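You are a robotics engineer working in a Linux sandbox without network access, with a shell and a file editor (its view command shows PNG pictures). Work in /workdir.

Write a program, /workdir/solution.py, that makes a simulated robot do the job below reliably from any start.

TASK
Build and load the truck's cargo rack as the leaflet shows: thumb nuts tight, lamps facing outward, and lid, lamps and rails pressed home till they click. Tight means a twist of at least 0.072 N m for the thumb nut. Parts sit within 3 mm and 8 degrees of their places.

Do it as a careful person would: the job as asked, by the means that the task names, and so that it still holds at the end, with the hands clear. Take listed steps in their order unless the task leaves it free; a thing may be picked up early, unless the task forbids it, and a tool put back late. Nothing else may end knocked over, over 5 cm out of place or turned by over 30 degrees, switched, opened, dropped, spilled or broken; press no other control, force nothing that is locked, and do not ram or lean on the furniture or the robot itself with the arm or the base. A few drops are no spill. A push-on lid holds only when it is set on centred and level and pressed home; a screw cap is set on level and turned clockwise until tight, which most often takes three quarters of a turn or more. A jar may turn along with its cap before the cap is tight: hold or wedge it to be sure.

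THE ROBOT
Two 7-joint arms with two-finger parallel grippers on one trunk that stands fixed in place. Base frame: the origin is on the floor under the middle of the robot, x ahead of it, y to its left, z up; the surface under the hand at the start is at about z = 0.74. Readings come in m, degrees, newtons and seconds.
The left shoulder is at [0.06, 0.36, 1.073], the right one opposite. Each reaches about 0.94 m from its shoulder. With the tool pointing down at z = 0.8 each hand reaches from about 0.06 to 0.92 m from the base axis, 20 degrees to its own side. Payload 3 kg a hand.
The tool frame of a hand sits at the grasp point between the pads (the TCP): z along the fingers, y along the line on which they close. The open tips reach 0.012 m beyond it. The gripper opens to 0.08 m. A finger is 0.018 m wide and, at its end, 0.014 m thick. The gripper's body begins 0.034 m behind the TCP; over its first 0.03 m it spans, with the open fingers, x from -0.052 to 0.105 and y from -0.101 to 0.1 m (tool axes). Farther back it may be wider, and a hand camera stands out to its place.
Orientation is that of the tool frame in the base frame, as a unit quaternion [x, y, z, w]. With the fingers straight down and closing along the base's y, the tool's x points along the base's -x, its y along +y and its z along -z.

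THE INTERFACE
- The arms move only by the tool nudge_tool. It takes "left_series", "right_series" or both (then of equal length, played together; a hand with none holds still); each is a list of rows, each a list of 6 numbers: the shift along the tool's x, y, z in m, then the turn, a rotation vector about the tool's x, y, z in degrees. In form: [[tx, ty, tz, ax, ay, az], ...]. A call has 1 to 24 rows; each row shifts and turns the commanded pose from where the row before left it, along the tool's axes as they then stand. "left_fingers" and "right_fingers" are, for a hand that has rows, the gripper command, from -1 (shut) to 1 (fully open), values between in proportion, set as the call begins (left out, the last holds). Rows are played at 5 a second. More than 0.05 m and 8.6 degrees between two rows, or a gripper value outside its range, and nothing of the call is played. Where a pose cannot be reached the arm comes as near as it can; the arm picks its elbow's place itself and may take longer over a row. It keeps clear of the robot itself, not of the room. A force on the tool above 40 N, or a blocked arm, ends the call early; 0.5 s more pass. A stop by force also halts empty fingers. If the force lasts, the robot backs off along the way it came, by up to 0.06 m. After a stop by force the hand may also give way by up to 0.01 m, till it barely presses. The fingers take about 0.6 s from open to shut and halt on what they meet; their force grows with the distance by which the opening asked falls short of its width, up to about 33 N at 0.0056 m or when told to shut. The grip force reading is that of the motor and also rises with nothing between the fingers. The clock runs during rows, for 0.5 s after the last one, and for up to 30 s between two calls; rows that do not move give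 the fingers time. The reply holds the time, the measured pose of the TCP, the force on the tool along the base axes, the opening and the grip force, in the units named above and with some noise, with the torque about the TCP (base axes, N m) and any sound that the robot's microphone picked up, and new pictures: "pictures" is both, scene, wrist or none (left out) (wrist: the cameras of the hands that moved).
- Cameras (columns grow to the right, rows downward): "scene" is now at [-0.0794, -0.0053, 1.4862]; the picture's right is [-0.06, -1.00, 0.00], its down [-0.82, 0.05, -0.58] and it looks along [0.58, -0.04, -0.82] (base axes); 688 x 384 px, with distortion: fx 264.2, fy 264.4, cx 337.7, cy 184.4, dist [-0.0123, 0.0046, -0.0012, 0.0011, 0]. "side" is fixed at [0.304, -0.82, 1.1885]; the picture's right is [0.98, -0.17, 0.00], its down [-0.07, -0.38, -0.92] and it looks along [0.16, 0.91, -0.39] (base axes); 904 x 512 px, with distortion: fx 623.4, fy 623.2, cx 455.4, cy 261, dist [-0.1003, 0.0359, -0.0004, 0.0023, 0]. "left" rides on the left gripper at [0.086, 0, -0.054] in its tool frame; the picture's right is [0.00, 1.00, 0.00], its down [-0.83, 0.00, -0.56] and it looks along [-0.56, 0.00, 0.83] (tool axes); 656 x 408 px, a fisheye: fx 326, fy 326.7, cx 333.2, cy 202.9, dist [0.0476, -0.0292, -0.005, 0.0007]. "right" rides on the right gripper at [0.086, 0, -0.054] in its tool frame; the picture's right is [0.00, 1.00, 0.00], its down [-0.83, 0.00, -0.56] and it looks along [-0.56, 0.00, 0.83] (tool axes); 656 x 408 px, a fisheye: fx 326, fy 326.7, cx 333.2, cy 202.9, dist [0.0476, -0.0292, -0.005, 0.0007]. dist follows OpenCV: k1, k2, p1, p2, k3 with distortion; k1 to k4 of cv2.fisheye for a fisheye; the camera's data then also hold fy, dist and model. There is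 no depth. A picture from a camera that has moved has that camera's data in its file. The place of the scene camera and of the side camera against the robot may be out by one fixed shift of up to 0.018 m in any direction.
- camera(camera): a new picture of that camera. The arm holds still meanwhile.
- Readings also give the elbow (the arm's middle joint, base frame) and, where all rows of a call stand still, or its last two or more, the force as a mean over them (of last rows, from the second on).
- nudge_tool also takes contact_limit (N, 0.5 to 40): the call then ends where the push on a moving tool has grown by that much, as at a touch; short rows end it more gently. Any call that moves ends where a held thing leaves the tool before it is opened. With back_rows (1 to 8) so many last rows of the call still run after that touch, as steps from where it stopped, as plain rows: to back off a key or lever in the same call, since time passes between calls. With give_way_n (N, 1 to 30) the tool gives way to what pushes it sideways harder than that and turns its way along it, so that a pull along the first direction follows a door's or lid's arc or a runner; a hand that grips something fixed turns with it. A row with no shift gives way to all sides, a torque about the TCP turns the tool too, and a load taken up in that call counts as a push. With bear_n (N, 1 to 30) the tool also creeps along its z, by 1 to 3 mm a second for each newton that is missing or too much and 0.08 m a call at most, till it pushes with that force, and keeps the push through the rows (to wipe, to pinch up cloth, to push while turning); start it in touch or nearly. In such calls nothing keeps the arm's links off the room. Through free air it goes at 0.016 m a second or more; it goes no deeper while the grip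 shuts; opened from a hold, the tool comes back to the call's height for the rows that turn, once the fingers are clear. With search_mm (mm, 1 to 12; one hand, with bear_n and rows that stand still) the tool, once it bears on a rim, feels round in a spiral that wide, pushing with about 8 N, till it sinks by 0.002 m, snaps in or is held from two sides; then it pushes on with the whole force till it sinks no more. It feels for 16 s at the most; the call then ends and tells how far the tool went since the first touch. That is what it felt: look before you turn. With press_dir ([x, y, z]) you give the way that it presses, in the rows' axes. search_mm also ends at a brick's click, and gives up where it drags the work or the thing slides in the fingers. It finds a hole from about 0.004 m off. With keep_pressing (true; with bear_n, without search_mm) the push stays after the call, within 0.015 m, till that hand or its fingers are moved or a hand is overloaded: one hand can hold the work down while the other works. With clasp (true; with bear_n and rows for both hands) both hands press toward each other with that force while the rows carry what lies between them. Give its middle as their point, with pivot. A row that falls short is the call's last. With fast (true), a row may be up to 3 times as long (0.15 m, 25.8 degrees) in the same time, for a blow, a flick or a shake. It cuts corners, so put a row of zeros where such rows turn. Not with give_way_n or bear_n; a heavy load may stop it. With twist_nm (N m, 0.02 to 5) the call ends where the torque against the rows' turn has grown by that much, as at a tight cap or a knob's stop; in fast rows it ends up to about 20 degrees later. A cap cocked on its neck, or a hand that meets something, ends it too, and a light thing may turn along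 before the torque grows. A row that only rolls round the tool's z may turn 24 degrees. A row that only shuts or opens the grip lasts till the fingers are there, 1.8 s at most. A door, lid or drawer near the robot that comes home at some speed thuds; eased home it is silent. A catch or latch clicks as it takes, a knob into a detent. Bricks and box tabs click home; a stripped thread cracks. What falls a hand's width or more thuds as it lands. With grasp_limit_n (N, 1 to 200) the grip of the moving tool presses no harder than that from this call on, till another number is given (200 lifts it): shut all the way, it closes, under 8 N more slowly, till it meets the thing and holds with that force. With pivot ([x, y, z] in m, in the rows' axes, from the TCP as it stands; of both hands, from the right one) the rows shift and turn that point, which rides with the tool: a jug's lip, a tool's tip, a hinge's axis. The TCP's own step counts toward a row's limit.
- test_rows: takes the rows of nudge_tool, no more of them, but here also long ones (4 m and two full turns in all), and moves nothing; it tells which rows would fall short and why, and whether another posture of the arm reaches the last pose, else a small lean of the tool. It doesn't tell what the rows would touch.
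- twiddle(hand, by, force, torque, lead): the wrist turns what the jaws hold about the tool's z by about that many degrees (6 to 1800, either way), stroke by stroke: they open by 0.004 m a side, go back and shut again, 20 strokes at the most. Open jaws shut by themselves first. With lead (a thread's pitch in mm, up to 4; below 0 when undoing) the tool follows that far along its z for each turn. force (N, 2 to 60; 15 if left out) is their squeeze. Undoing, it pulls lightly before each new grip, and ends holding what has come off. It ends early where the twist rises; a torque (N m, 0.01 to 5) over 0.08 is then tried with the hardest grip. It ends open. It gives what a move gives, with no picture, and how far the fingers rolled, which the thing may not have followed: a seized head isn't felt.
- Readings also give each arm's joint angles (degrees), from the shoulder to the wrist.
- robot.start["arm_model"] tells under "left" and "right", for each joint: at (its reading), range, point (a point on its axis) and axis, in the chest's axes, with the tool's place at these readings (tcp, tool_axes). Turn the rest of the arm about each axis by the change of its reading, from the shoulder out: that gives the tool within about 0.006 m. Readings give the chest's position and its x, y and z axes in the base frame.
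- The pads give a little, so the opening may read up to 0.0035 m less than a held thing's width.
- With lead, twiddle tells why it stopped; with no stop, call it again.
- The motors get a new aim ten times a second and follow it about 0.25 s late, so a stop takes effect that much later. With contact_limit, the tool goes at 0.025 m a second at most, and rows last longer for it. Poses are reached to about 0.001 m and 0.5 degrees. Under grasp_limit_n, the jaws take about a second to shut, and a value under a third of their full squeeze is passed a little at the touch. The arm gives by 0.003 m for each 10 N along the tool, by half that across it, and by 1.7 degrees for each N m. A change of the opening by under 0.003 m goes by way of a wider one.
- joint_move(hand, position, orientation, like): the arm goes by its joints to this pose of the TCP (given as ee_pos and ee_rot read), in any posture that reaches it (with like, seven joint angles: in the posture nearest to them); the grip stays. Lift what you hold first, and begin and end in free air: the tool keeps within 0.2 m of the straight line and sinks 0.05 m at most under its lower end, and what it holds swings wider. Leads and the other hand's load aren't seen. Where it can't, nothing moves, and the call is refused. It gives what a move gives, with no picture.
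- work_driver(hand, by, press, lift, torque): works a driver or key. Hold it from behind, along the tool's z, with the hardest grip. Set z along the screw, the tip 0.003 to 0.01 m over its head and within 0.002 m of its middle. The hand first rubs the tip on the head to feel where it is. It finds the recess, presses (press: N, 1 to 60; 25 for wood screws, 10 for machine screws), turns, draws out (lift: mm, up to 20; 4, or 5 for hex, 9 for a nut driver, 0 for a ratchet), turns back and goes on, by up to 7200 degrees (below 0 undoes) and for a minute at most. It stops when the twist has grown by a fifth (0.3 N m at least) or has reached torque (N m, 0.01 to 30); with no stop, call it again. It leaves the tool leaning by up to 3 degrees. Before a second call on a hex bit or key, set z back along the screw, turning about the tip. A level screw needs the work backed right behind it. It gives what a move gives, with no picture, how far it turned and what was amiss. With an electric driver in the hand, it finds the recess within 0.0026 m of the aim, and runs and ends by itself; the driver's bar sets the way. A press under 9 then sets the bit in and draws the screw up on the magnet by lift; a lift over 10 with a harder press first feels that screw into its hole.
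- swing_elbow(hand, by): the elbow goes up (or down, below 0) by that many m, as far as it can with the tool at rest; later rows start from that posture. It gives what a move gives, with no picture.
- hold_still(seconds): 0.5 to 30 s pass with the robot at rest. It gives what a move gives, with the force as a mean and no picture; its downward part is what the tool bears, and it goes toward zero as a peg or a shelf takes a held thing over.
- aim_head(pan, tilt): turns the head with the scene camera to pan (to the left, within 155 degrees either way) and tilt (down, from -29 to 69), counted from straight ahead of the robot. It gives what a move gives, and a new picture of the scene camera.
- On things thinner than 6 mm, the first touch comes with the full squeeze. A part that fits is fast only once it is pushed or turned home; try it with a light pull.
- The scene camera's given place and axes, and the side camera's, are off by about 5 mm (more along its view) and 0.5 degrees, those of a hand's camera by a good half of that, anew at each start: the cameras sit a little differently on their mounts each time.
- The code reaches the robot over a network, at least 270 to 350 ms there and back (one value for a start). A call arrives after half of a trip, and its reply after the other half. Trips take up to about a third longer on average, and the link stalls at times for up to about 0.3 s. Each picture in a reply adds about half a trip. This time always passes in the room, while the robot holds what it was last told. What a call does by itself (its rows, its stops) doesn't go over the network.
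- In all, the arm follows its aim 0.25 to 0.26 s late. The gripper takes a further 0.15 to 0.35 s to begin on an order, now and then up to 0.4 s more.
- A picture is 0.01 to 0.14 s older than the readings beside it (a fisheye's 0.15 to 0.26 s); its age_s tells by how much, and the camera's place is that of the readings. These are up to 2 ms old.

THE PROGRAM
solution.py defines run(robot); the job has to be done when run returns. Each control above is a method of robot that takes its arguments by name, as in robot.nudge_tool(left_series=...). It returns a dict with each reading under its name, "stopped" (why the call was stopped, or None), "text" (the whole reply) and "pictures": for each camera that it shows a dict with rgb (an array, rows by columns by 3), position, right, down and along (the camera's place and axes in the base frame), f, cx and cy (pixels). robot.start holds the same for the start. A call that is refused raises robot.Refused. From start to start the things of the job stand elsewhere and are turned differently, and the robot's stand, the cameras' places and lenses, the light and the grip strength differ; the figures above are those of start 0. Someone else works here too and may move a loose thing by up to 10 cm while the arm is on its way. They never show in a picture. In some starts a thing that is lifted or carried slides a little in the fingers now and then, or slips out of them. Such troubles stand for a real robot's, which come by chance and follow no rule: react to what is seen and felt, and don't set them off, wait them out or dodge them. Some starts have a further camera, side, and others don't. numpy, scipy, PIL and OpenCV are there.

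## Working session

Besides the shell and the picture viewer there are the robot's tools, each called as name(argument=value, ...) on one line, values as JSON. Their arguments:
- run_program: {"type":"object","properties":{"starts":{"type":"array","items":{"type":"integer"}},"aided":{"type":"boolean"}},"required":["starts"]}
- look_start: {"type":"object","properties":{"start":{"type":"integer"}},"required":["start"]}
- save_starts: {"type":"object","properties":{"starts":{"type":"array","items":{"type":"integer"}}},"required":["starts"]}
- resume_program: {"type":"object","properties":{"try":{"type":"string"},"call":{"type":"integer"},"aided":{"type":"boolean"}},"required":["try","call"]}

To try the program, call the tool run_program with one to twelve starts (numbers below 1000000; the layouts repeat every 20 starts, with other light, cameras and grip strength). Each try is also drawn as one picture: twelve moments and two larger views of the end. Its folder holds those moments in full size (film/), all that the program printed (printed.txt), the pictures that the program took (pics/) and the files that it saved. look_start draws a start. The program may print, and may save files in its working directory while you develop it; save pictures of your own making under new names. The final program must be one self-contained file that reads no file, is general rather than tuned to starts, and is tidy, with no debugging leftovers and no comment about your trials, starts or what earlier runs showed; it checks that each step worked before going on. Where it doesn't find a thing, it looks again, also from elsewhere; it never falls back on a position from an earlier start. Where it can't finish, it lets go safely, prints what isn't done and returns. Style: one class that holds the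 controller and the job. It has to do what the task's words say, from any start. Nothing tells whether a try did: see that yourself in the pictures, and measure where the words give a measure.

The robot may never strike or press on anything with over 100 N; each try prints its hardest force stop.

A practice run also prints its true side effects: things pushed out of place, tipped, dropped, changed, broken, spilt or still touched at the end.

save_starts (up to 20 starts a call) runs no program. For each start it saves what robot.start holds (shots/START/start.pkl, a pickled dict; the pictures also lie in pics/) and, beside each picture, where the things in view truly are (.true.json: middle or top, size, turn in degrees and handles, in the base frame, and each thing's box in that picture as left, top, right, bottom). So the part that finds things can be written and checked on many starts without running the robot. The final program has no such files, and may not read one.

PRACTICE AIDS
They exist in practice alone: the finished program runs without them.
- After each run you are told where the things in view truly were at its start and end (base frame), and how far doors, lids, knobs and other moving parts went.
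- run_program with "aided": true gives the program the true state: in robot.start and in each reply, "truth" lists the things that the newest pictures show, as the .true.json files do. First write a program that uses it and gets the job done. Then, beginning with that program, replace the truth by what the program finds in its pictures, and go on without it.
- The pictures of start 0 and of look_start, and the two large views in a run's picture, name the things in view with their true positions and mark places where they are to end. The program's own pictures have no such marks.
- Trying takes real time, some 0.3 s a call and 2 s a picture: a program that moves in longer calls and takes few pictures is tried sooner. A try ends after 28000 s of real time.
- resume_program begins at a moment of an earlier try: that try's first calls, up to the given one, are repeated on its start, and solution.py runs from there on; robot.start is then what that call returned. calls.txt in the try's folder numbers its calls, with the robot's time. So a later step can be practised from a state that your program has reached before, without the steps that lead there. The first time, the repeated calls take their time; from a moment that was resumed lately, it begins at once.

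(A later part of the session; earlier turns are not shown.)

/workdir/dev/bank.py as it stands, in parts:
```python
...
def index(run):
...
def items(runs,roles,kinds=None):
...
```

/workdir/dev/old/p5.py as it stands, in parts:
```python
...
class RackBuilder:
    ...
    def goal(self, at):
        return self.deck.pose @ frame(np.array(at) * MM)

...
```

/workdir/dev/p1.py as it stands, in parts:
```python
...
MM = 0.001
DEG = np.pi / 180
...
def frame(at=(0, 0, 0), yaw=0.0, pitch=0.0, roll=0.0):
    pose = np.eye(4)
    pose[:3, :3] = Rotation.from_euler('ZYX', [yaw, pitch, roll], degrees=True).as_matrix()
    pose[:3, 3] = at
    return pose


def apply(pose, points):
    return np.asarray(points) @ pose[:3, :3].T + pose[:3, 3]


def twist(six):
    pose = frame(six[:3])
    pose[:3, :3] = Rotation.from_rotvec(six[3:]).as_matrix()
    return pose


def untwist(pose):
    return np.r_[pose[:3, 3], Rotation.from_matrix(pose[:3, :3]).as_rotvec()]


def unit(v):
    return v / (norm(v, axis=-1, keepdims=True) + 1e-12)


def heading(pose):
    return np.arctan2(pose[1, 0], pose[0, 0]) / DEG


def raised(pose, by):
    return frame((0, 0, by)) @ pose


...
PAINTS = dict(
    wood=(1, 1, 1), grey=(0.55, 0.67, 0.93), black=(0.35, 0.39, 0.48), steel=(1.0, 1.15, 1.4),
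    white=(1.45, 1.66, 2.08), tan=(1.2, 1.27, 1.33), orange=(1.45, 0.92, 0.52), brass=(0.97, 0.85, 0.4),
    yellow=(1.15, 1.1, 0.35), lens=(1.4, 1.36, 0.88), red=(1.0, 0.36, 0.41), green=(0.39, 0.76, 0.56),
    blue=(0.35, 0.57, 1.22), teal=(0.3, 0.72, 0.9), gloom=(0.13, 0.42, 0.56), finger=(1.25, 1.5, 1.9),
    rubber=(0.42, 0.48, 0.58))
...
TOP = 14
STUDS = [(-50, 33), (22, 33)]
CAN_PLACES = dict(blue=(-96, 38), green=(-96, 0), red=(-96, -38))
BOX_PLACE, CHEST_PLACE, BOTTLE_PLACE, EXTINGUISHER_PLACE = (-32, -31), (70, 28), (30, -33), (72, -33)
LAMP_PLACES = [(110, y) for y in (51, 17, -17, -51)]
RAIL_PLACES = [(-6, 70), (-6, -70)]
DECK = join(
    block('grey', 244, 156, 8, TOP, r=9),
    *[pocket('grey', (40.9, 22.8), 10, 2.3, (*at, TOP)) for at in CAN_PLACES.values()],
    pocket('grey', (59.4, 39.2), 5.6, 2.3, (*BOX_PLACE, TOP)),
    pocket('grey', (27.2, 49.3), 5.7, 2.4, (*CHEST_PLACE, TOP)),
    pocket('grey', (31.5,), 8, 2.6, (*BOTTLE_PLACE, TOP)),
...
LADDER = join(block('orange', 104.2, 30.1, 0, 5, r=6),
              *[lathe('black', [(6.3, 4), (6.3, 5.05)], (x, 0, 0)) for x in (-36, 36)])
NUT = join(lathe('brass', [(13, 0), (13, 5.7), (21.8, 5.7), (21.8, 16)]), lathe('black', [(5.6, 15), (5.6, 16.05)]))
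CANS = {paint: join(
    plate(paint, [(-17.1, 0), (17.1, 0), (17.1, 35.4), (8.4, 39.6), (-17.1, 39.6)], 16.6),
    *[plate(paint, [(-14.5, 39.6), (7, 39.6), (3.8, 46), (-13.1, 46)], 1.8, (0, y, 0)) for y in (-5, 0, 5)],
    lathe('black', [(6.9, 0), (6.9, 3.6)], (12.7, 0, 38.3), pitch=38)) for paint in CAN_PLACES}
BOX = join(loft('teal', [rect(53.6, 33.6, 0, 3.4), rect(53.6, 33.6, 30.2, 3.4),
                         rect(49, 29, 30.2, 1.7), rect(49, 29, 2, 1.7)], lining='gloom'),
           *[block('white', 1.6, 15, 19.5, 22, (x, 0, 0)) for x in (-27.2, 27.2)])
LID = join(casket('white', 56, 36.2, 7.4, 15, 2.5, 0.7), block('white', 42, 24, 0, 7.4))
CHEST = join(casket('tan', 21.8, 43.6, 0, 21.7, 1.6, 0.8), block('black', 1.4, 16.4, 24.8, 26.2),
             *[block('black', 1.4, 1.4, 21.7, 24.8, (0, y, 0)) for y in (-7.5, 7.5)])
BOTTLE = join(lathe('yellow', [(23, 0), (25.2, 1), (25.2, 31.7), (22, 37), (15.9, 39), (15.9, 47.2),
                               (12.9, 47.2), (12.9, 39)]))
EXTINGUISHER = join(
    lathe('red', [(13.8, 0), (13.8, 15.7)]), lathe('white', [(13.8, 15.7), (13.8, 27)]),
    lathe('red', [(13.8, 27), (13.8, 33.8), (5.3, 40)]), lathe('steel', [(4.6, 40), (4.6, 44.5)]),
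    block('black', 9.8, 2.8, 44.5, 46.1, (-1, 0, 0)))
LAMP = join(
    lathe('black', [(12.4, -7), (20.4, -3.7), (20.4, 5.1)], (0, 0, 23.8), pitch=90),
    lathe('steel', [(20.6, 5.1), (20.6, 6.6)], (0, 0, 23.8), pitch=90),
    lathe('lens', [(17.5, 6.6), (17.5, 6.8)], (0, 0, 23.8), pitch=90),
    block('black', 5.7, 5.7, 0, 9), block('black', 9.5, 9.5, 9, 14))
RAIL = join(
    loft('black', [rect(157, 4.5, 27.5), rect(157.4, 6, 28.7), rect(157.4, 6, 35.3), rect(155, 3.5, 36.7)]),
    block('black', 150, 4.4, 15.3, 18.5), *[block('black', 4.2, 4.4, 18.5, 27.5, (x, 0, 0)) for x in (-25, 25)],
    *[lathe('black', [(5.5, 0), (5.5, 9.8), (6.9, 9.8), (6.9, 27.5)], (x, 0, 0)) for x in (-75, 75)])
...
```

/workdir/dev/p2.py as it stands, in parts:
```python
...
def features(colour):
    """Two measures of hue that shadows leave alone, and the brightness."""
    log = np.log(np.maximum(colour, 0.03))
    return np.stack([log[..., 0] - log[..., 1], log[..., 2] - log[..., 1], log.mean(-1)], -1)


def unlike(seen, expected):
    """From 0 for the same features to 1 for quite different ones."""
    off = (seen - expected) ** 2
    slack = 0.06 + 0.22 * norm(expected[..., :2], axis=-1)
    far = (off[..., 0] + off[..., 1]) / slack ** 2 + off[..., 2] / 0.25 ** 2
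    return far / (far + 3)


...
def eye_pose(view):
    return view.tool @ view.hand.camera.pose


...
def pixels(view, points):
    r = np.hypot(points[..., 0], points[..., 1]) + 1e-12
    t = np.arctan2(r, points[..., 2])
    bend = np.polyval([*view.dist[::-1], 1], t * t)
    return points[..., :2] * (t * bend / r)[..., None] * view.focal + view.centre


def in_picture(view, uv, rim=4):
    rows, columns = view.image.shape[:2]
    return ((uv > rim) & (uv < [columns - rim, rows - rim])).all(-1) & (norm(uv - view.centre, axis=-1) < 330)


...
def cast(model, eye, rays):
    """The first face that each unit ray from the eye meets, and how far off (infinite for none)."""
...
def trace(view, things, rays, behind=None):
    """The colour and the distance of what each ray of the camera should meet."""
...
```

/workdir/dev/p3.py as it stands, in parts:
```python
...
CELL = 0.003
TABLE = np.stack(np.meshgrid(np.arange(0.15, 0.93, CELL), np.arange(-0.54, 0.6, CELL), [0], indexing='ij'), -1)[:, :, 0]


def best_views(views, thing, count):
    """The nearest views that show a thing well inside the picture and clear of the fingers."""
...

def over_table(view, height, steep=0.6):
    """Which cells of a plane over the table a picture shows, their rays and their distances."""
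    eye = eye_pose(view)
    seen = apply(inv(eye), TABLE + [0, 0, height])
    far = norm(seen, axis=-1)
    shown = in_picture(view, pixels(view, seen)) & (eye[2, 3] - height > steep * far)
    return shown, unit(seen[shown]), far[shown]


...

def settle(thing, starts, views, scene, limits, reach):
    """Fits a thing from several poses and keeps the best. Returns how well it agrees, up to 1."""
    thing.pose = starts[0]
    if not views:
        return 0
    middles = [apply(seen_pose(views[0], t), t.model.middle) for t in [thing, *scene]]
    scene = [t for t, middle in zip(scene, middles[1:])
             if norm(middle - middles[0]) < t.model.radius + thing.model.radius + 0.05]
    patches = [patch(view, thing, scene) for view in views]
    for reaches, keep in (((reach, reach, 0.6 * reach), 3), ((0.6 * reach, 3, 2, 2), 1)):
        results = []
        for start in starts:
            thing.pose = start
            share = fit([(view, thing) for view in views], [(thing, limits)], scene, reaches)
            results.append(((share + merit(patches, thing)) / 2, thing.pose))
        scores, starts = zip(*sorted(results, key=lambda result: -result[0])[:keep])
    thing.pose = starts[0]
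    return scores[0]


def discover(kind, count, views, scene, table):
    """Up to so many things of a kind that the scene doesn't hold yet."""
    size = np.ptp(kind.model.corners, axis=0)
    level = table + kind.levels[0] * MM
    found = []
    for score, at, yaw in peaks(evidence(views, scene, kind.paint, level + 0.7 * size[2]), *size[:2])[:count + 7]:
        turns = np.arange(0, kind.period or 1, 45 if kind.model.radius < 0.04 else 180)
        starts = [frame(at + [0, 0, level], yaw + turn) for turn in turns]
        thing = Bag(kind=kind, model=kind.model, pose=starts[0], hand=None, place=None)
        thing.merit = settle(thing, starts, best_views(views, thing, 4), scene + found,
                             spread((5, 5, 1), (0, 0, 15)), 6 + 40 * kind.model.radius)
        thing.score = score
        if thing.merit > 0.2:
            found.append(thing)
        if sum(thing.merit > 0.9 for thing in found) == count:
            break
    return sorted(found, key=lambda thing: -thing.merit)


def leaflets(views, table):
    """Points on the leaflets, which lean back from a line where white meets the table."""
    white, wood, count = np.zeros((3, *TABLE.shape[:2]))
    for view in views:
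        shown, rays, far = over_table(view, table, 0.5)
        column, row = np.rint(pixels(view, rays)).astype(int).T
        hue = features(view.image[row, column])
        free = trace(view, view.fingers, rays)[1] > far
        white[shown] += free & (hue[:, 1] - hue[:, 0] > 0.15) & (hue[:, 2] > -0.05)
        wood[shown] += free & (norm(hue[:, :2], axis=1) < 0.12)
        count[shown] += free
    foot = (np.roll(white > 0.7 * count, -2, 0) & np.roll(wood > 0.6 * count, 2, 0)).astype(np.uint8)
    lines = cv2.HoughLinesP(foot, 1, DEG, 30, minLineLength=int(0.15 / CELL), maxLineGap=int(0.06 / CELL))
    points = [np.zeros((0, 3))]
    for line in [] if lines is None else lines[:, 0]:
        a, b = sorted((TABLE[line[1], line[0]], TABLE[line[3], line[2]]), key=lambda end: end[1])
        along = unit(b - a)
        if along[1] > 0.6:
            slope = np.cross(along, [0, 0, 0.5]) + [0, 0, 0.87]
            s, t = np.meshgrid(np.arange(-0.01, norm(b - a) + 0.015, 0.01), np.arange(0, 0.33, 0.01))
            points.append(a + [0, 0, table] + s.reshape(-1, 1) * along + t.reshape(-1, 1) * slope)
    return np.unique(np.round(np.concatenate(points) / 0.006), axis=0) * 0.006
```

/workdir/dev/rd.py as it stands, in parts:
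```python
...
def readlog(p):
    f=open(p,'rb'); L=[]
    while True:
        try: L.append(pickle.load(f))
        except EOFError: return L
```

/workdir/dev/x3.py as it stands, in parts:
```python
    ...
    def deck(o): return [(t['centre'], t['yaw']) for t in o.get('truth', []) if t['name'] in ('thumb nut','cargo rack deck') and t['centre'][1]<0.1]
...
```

```bash
cd /workdir/dev; cat rd.py; python3 - <<'E'
from rd import readlog
L=readlog('/workdir/runs/013_start3/log.pkl')
k=0
for n,name,kw,o,st in L:
    if 'give_way_n' in kw and 'bear_n' in kw:
        print(n,{a:b for a,b in kw.items() if 'series' not in a}); print(o['text']); print([x for x in o]); k+=1
        if k==1: break
E
grep -h " B " ../runs/013_start[0-5]/out.txt | cut -c1-150
```

```text
import pickle
def readlog(p):
    f=open(p,'rb'); L=[]
    while True:
        try: L.append(pickle.load(f))
        except EOFError: return L
19 {'bear_n': 6, 'press_dir': [-0.003299756162516282, 0.0016588540832853883, 0.9999931798829416], 'give_way_n': 1}
time: 65.5
left_ee_pos: [0.4826, 0.1059, 0.7735]
left_ee_rot: [0.711, 0.703, 0.001, -0.002]
left_ft_force: [0.7, -0.3, -0.6]
left_mean force: [0.45, 0.05, -0.12]
left_moment: [-0.01, 0.03, 0.0]
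left_gripper_width: 0.0292
left_finger_force: 35.8
left_joint angles: [19.5, 26.2, 9.4, 136.4, -13.7, 18.4, -49.5]
left_elbow: [0.2575, 0.2765, 1.3192]
right_ee_pos: [0.3596, -0.4799, 0.9997]
right_ee_rot: [0.002, 1.0, -0.002, 0.0]
right_ft_force: [-0.1, 0.0, 0.1]
right_mean force: [-0.03, -0.01, -0.02]
right_moment: [-0.01, -0.03, 0.01]
right_gripper_width: 0.0801
right_finger_force: 0.1
right_joint angles: [-2.4, -38.1, -20.7, 163.5, -15.9, 53.8, -9.2]
right_elbow: [-0.0763, -0.382, 1.3683]
left joints allow a turn about the tool's z of: [190.0, -220.0]
chest position: [0.0002, 0.0, 1.0727]
chest axes: [[1.0, 0.0, 0.0], [0.0, 1.0, 0.0], [0.0, 0.0, 1.0]]
head pan, tilt: [12.0, 54.5]
['stopped', 'text', 'time', 'left_ee_pos', 'left_ee_rot', 'left_ft_force', 'left_mean force', 'left_moment', 'left_gripper_width', 'left_finger_force', 'left_joint angles', 'left_elbow', 'right_ee_pos', 'right_ee_rot', 'right_ft_force', 'right_mean force', 'right_moment', 'right_gripper_width', 'right_finger_force', 'right_joint angles', 'right_elbow', "left joints allow a turn about the tool's z of", 'chest position', 'chest axes', 'head pan, tilt', 'truth', 'pictures']
blue can B (1.5, 0) [1.1 -0.1] -> [1.3 0 -0.1 0 0.1 0] F [-1.5 0.5 6.4] deck [-0.2 -1.2] 3s 
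blue can B (-1.5, 0) [-0.8 0.3] -> [-0.4 -0 -0.3 0.2 -0 -0.1] F [-1 -0.1 4.3] deck [-1.4 -0.6] 3s 
blue can B (0, 1.5) [-0.5 2] -> [-0.3 0.7 -0.2 0.3 -0 -0.1] F [0.6 -0.4 5.2] deck [-0.2 0.3] 3s 
blue can B (0, -1.5) [0 -1.4] -> [0.6 -1.5 -0.2 0.4 0.1 -0.2] F [-0.7 1.7 4.9] deck [-0.8 -1.6] 3s 
blue can B (-2.5, 0) [-3.1 0.6] -> [-0.9 -0.8 4.9 0 0.3 0.3] F [1.4 0.6 0.8] deck [-1.1 -0.6] 3s 
blue can B (0, 2.5) [0.5 2.2] -> [-0.1 1.1 -0.2 0.1 0 0.3] F [-1.7 -1.8 8.2] deck [-0.3 0.1] 3s 
gas bottle B (1.5, 0) [0.5 0.1] -> [0.1 0.2 0.2 0 -0.2 0.2] F [-0.1 0.5 4.5] deck [-0.2 -0.1] 3s 
gas bottle B (-1.5, 0) [-0.8 -0] -> [-1 -0.2 -0 -0.1 -0.1 0.4] F [1.6 -0.4 7] deck [0.1 -0.1] 3s 
gas bottle B (0, 1.5) [-0.1 2] -> [-0.4 1.4 0.2 -0.1 -0.3 -0.3] F [-0.4 -0.2 7.1] deck [0.4 0.8] 3s 
gas bottle B (0, -1.5) [-0.7 -2.2] -> [-0.9 -1.2 0.1 0.1 -0.2 -0.1] F [2.2 -0.2 7.3] deck [0.2 -0.9] 3s 
gas bottle B (-2.5, 0) [-2.5 0.4] -> [-1.1 0 0 0 -0.1 -0.1] F [-0.4 -0.8 7.7] deck [-0.1 -0.4] 3s 
gas bottle B (0, 2.5) [-1 1.8] -> [0 1.5 0.4 -0.4 -0.2 0.2] F [0.2 -0.1 5] deck [0.5 1.2] 3s 
cool box B (1.5, 0) [1.1 0.9] -> [1.3 0.2 -0.3 -0 0.3 -0.1] F [0.4 -0.9 3.9] deck [1.1 -0.4] 3s 
cool box B (-1.5, 0) [-2.6 0.2] -> [-3.4 1 6.2 -0.4 -1.2 -0.4] F [0.4 -0.6 5.9] deck [-0.1 0] 3s 
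cool box B (0, 1.5) [-0 0.7] -> [0.5 0 -0.3 -0.1 -0.1 -0.1] F [-1.4 0.7 4.8] deck [0.5 0.1] 3s 
cool box B (0, -1.5) [0.6 -1.1] -> [0.1 -0.8 -0.4 -0.2 0.2 0.2] F [1.3 -0.6 5.3] deck [0.2 -0.4] 3s 
cool box B (-2.5, 0) [-1.9 -0.7] -> [-0.7 -0.7 -0.4 -0.1 -0 -0.2] F [-1.4 1.7 5.7] deck [0.2 -1.5] 3s 
cool box B (0, 2.5) [-0.6 2.3] -> [-0.8 3.1 6.6 -0.7 0.1 -0.1] F [0.4 -0 5.2] deck [-0.1 0.1] 3s 
sand ladder B (1.5, 0) [1.1 -1.4] -> [1 -0.9 2.4 -0 -0.1 -0.2] F [0.3 0.7 -0.6] deck [0.9 -0.3] 3s 
sand ladder B (-1.5, 0) [-0.6 -0.6] -> [-0.6 -0.6 -0.3 -0.1 0.4 0] F [1 0.6 2] deck [-0.4 -0.4] 3s 
sand ladder B (0, 1.5) [1.2 1.2] -> [0.2 1.6 0.8 0 0.1 -0.4] F [0.2 -0.5 -0.2] deck [0 0.6] 3s 
sand ladder B (0, -1.5) [0.7 -1.2] -> [-0.3 -0.6 0.7 0.1 0.2 0.1] F [-0.2 0.6 -1.4] deck [-0.1 -1.1] 3s 
sand ladder B (-2.5, 0) [-2.2 0.2] -> [-2.4 0.4 22.5 -0.3 -0.2 0.2] F [0.9 -0.2 3.7] deck [-0.1 -0] 3s 
sand ladder B (0, 2.5) [0.3 2.7] -> [-0.2 2.7 22.6 -0.1 0.1 -0.3] F [2.1 -1.1 4.3] deck [0.2 -0.2] 3s 
extinguisher B (1.5, 0) [1.4 -0] -> [1 -0.3 -0.5 0.1 0 -0.2] F [0.9 0.6 5.3] deck [1.4 -0] 3s 
extinguisher B (-1.5, 0) [-1.4 0.2] -> [-1.2 -0.5 -0.5 -0.2 -0 -0.2] F [1.8 -0.7 9.4] deck [0.2 -0] 3s 
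extinguisher B (0, 1.5) [-0.4 1.7] -> [-0.5 2.1 11.5 0.4 0.5 -0.2] F [0.2 -0 6.2] deck [-0.2 0.1] 3s 
extinguisher B (0, -1.5) [-0.7 -1.9] -> [-0.7 -1.6 -0.6 0.4 0.2 -0.4] F [-0.9 1.6 5.3] deck [0.8 -1.2] 3s 
extinguisher B (-2.5, 0) [-3.2 -0.7] -> [-1.3 -1.4 1.8 -0 0 -0.1] F [-0 -0.6 0.4] deck [-0.2 -0.1] 3s 
extinguisher B (0, 2.5) [-0.4 2.1] -> [-0 2.3 11.4 0.2 0.1 -0.3] F [-0.3 1.3 4.4] deck [-0.3 0] 3s 
thumb nut B (1.5, 0) [1.1 -0.4] -> [1.2 -0.1 4.2 -0 -0.1 0.1] F [-0.2 1.2 6.1] deck [-1.1 -0.9] 3s 
thumb nut B (-1.5, 0) [-0.2 0.2] -> [-0.4 0.4 3.9 -0.2 -0.1 -0.3] F [-0.8 1.1 8] deck [-1.5 -0.2] 3s 
```

```bash
cd /workdir/dev; mkdir -p old/r13; cp p?.py old/r13/
python3 - <<'E'
s=open('p3.py').read()
a=s.index('def over_table'); b=s.index('def settle')
s=s[:a]+'''def over_table(view, cells, steep=0.6):
    """Which cells over the table a picture shows, their rays, their distances and their features."""
    eye = eye_pose(view)
    seen = apply(inv(eye), cells)
    far, uv = norm(seen, axis=-1), pixels(view, seen)
    shown = in_picture(view, uv) & (eye[2, 3] - cells[..., 2] > steep * far)
    column, row = np.rint(uv[shown]).astype(int).T
    return shown, unit(seen[shown]), far[shown], features(view.image[row, column])


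def evidence(views, scene, paint, cells):
    """For each cell, how much better a paint explains the pictures than the scene does."""
    total, count = np.zeros((2, *cells.shape[:2]), np.float32)
    wanted = features(0.9 * np.array(PAINTS[paint]))
    for view in views:
        shown, rays, far, seen = over_table(view, cells)
        colour, depth = trace(view, [*view.fingers, *scene], rays)
        free = depth > far - 5 * MM
        total[shown] += (unlike(seen, features(colour)) - unlike(seen, wanted)) * free
        count[shown] += free
    return total / (count + 0.3)


def peaks(field, length, width):
    """Cells and headings where an oblong of that size stands out from all four of its sides, best first."""
    radius = np.hypot(length, width) / 2
    marks = np.arange(-int(radius / CELL) - 5, int(radius / CELL) + 6) * CELL
    yaws = np.arange(0, 180, min(30, 6 * MM / radius / DEG))
    scores = []
    for yaw in yaws * DEG:
        u = marks[:, None] * np.cos(yaw) + marks * np.sin(yaw)
        v = marks * np.cos(yaw) - marks[:, None] * np.sin(yaw)
        within = abs(u) < length / 2, abs(v) < width / 2
        shapes = [within[0] & within[1]]
        shapes += [within[1] & (abs(s * u - length / 2 - 9 * MM) < 4 * MM) for s in (-1, 1)]
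        shapes += [within[0] & (abs(s * v - width / 2 - 9 * MM) < 4 * MM) for s in (-1, 1)]
        inside, *sides = (cv2.filter2D(field, -1, (k / k.sum()).astype(np.float32)) for k in shapes)
        scores.append(np.minimum(2 * inside, inside - np.max(sides, 0)))
    score, turn = np.max(scores, 0), np.argmax(scores, 0)
    cells = zip(*np.nonzero((score == ndimage.maximum_filter(score, 9)) & (score > 0.05)))
    return [(cell, yaws[turn[cell]]) for cell in sorted(cells, key=lambda cell: -score[cell])]


'''+s[b:]
a=s.index('def discover'); b=s.index('def leaflets')
s=s[:a]+'''def discover(kind, tries, views, scene, ground, rest, limits):
    """Things of a kind that rest on the ground in that way and that the scene doesn't hold yet, best first."""
    size = np.ptp(apply(rest, kind.model.corners), axis=0)
    turns = np.arange(0, 360 if tilt(rest) else kind.period or 1, 45 if kind.model.radius < 0.04 else 180)
    found = []
    for cell, yaw in peaks(evidence(views, scene, kind.paint, ground + [0, 0, 0.7 * size[2]]), *size[:2])[:tries]:
        starts = [frame(ground[cell], yaw + turn) @ rest for turn in turns]
        thing = new_thing(kind, starts[0])
        thing.score = settle(thing, starts, best_views(views, thing, 4), scene + found, limits,
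                             6 + 40 * kind.model.radius)
        if thing.score > 0.2:
            found.append(thing)
    return best_first(found)


'''+s[b:]
s=s.replace('''        shown, rays, far = over_table(view, table, 0.5)
        column, row = np.rint(pixels(view, rays)).astype(int).T
        hue = features(view.image[row, column])
''','''        shown, rays, far, hue = over_table(view, TABLE + [0, 0, table], 0.5)
''')
s=s.replace('''TABLE = np.stack(np.meshgrid(np.arange(0.15, 0.93, CELL), np.arange(-0.54, 0.6, CELL), [0], indexing='ij'), -1)[:, :, 0]

''','''TABLE = np.moveaxis(np.mgrid[0.15:0.93:CELL, -0.54:0.6:CELL, 0:1][..., 0], 0, -1)


def new_thing(kind, pose):
    """A part in a hand has that hand; one that is mounted has its step and its place on the deck."""
    return Bag(kind=kind, model=kind.model, pose=pose, score=0, hand=None, step=None, place=None, examined=False)


def middle_of(thing):
    return apply(thing.pose, thing.model.middle)


def best_first(things):
    return sorted(things, key=lambda thing: -thing.score)

''')
open('p3.py','w').write(s)
s=open('p1.py').read()
s=s.replace('''def raised(pose, by):''','''def tilt(pose):
    return np.arctan2(norm(pose[2, :2]), pose[2, 2]) / DEG


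def raised(pose, by):''')
open('p1.py','w').write(s)
E
cat > p4.py <<'E'


# ---------------------------------------------------------------- the parts and their places

DOWN = frame(pitch=180)
ALL_ROUND = range(0, 180, 30)
ON_END, ON_BACK, ON_LEFT, ON_RIGHT, ON_TOP = (90, 0), (-90, 0), (0, -90), (0, 90), (180, 0)


def holds(width, at, yaws=(0,), cost=0.0):
    """Ways to hold a part: the middle of the pads in its frame, closing along its y turned by a yaw."""
    return [Bag(pose=frame(np.array(at) * MM, yaw + half) @ DOWN, width=width * MM, cost=cost)
            for yaw in yaws for half in (0, 180)]


def resting(model, pitch, roll):
    """The pose in which a model, tipped like that, rests on the origin."""
    corners = apply(frame(pitch=pitch, roll=roll), model.corners)
    low, high = corners.min(0), corners.max(0)
    return frame(-np.r_[(low + high)[:2] / 2, low[2]], 0, pitch, roll)


def kind(name, model, paint, period, ways=(), entry=0, fallen=(), levels=(0,), click=False):
    """period: the turn that leaves it the same (0: round); entry: how far it goes into its place;
    fallen: the pitches and rolls at which it may lie; levels: how high over the table it may stand."""
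    return Bag(name=name, model=model, paint=paint, period=period, holds=ways, entry=entry * MM, click=click,
               rests=[resting(model, *tipped) for tipped in ((0, 0), *fallen)], levels=np.array(levels) * MM)


PLATFORM = kind('deck', DECK, 'grey', 360)
KINDS = {k.name: k for k in [
    kind('sand ladder', LADDER, 'orange', 180, holds(30, (0, 0, 4.5)), 23, levels=(10, 0)),
    kind('thumb nut', NUT, 'brass', 0, holds(21.8, (0, 0, 12), ALL_ROUND), 13, [(52, 0), ON_END, ON_TOP]),
    *[kind(paint + ' can', model, paint, 360, holds(16.6, (-2, 0, 35)) + holds(34.2, (0, 0, 33), [90], 1), 10,
           [ON_END, ON_BACK, ON_LEFT, ON_RIGHT]) for paint, model in CANS.items()],
    kind('cool box', BOX, 'teal', 180, holds(33.3, (0, 0, 21)) + holds(56, (0, 0, 21), [90], 8), 6.3,
         [ON_END, ON_RIGHT, ON_TOP]),
    kind('lid', LID, 'white', 180, holds(36.2, (0, 0, 15.5)) + holds(56, (0, 0, 15.5), [90], 4), 6,
         [ON_END, ON_TOP], click=True),
    kind('gas bottle', BOTTLE, 'yellow', 0, holds(25.2, (0, 0, 26), ALL_ROUND), 9, [ON_END, ON_TOP]),
    kind('extinguisher', EXTINGUISHER, 'red', 360, holds(13.8, (0, 0, 27), ALL_ROUND), 11.4, [ON_END]),
    kind('rail', RAIL, 'black', 180, [way for x in (0, -13, 13) for way in holds(6, (x, 0, 36), cost=abs(x) / 10)],
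         9.5, [ON_RIGHT], (5,), click=True),
    kind('lamp', LAMP, 'black', 360, holds(13.8, (0, 0, 24), [90]) + holds(20.4, (0, 0, 24), cost=6), 9.5,
         [ON_END, ON_BACK, (0, -108), (0, 108)], (0, 6), click=True),
    kind('tool chest', CHEST, 'tan', 180, holds(21.8, (0, 0, 17), [90]) + holds(44, (0, 0, 17.5), cost=1), 5.7,
         [ON_END, ON_RIGHT, (158, 0)])]}

# The leaflet's steps: what goes where on the deck (x, y, height over the table).
STEPS = [(KINDS[name], frame(np.array(at) * MM)) for name, at in [
    *[('sand ladder', (-14, 33, z)) for z in (22, 27)],
    *[('thumb nut', (*at, 32)) for at in STUDS],
    *[(paint + ' can', (*at, TOP)) for paint, at in CAN_PLACES.items()],
    ('cool box', (*BOX_PLACE, TOP)),
    ('lid', (*BOX_PLACE, TOP + 24.3)),
    ('tool chest', (*CHEST_PLACE, TOP)),
    ('extinguisher', (*EXTINGUISHER_PLACE, TOP)),
    ('gas bottle', (*BOTTLE_PLACE, TOP)),
    *[('lamp', (*at, TOP)) for at in LAMP_PLACES],
    *[('rail', (*at, TOP)) for at in RAIL_PLACES]]]


def over_deck(deck, points):
    return (abs(apply(inv(deck.pose), points)[..., :2]) < DECK.corners[:, :2].max(0)).all(-1)


def bed(part, table):
    """Lays a part exactly in the way of resting on the table, or in its holder, that it is close to."""
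    middle = middle_of(part)
    for rest in part.kind.rests:
        up = part.pose[:3, :3] @ rest[2, :3]
        if up[2] > np.cos(8 * DEG):
            pose = frame(middle) @ twist(np.r_[0, 0, 0, np.cross(up, [0, 0, 1])]) @ frame(-middle) @ part.pose
            gaps = table + np.r_[0, part.kind.levels] - apply(pose, part.model.corners)[:, 2].min()
            if abs(gaps).min() < 3 * MM:
                part.pose = raised(pose, gaps[abs(gaps).argmin()])


def is_at(part, goal):
    """Whether a part sits in that place, or loosely on it."""
    off = inv(goal) @ part.pose
    period = part.kind.period
    turned = period and abs((heading(off) + period / 2) % period - period / 2) > 15
    return norm(off[:2, 3]) < 3 * MM and abs(off[2, 3] - 3 * MM) < 6 * MM and tilt(off) < 10 and not turned


# ---------------------------------------------------------------- room for the hand

def surface(thing):
    """Points on a thing as seen from above."""
    corners = apply(thing.pose, thing.model.corners)
    low, high = corners.min(0), corners.max(0)
    eye = (low + high) / 2 + [0, 0, 3]
    grid = np.mgrid[low[0]:high[0]:4 * MM, low[1]:high[1]:4 * MM, low[2]:low[2] + 1].reshape(3, -1).T
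    rays = unit(grid - eye)
    depth = cast(thing.model, apply(inv(thing.pose), eye), rays @ thing.pose[:3, :3])[1]
    met = np.isfinite(depth)
    return np.r_[corners, eye + rays[met] * depth[met, None]]


PALM = np.array([[(-32, -101, -100), (32, 101, -34)], [(-52, -22, -90), (0, 22, -48)],
                 [(0, -22, -95), (106, 22, -44)], [(-55, -55, -330), (55, 55, -100)]]) * MM


def hand_boxes(width, opening):
    """Boxes round the hand as it opens from a width, as lowest and highest corners in the tool frame."""
    near, far = width / MM / 2, opening / MM / 2
    fingers = []
    for thick, low, high in ((15, -7, 12), (19, -14, -7), (23, -21, -14), (27, -34, -21)):
        fingers += [[(-9, near, low), (9, far + thick, high)], [(-9, -far - thick, low), (9, -near, high)]]
    return np.r_[PALM, np.array(fingers) * MM]


def clearance(tool, boxes, points):
    local = apply(inv(tool), points)
    local = local[(abs(local[:, :2]) < 0.13).all(1) & (local[:, 2] < 0.04), None]
    gaps = np.maximum(np.maximum(boxes[:, 0] - local, local - boxes[:, 1]), 0)
    return np.sqrt((gaps ** 2).sum(2).min(initial=0.02 ** 2))


def lowest(tool, boxes):
    return tool[2, 3] + (boxes * tool[2, :3]).min(1).sum(1).min()


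def grips(part, table):
    """Poses of the tool in a part's frame that hold it as it lies now, with the hand upright or leaning."""
    own = surface(part)
    for hold in part.kind.holds:
        up = (part.pose @ hold.pose)[2, :3]
        leans = (-30, -15, 0, 15, 30, 45, 60) if tilt(part.pose) > 25 else (-30, -15, 0, 15, 30)
        for lean in leans if abs(up[1]) < 0.5 else ():
            tool = part.pose @ hold.pose @ frame(pitch=np.arctan2(-up[0], -up[2]) / DEG + lean) @ frame((0, 0, -4 * MM))
            lift = max(min(abs(lean) / 7, 3) * MM, table + 1.5 * MM - lowest(tool, hand_boxes(0, hold.width + 10 * MM)))
            tool = raised(tool, lift)
            if lift * abs(tool[2, :3]).max() < 7.5 * MM and clearance(tool, PALM, own) > 3 * MM:
                yield Bag(pose=inv(part.pose) @ tool, width=hold.width, cost=hold.cost + abs(lean) / 5)


def easy_yaw(hand, wrist):
    """The tool's heading at which the wrist is in the middle of its range."""
    return np.arctan2(wrist[1] - hand.shoulder[1], wrist[0] - hand.shoulder[0]) / DEG - 45 * hand.side


def tool_yaw(hand, tool):
    """The tool's heading, counted the way round that the wrist can turn, and the wrist's room to its stops."""
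    middle = easy_yaw(hand, tool[:3, 3] - 0.21 * tool[:3, 2])
    off = (np.arctan2(-tool[0, 1], tool[1, 1]) / DEG - middle + 180) % 360 - 180
    return middle + off, 164 - abs(off)


def stretch(hand, tool):
    """How far the wrist is from the shoulder."""
    out = tool[:3, 3] - 0.21 * tool[:3, 2] - hand.shoulder
    level = out * [1, 1, 0]
    return norm(out - 0.088 * unit(level - (level @ tool[:3, 2]) * tool[:3, 2]))


# ---------------------------------------------------------------- rows

STILL = [[0.0] * 6]
ROW_UNITS = np.array([1, 1, 1, DEG, DEG, DEG])


def between(hand, start, goal, marks):
    """Poses along a straight way, with the wrist turning the way round that it can."""
    a, b = (tool_yaw(hand, pose)[0] for pose in (start, goal))
    lean = frame(yaw=-a)[:3, :3] @ start[:3, :3]
    change = Rotation.from_matrix(lean.T @ frame(yaw=-b)[:3, :3] @ goal[:3, :3]).as_rotvec()
    poses = [frame(start[:3, 3] + (goal[:3, 3] - start[:3, 3]) * s, a + (b - a) * s) for s in marks]
    for pose, s in zip(poses, marks):
        pose[:3, :3] = pose[:3, :3] @ lean @ Rotation.from_rotvec(change * s).as_matrix()
    return poses


def rows_of(poses):
    return [(untwist(inv(a) @ b) / ROW_UNITS).tolist() for a, b in zip(poses, poses[1:])]


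def eased(hand, start, goal, count=2):
    """Rows for a straight way that begins and ends gently."""
    steps = np.array(rows_of(between(hand, start, goal, np.linspace(0, 1, 11))))
    way, turn = norm(steps[:, :3], axis=1).sum(), norm(steps[:, 3:], axis=1).sum()
    count = int(np.clip(max(2.5 + way / 0.04, 2.5 + turn / 13, count), 2, 22))
    return rows_of(between(hand, start, goal, (1 - np.cos(np.linspace(0, np.pi, count + 1))) / 2))


def roll(by, step):
    """Rows that turn the tool about its z, clockwise as seen from behind it."""
    count = int(abs(by) / step + 0.999) or 1
    return [[0, 0, 0, 0, 0, float(by / count)]] * count
E
```

```text
(no output)
```

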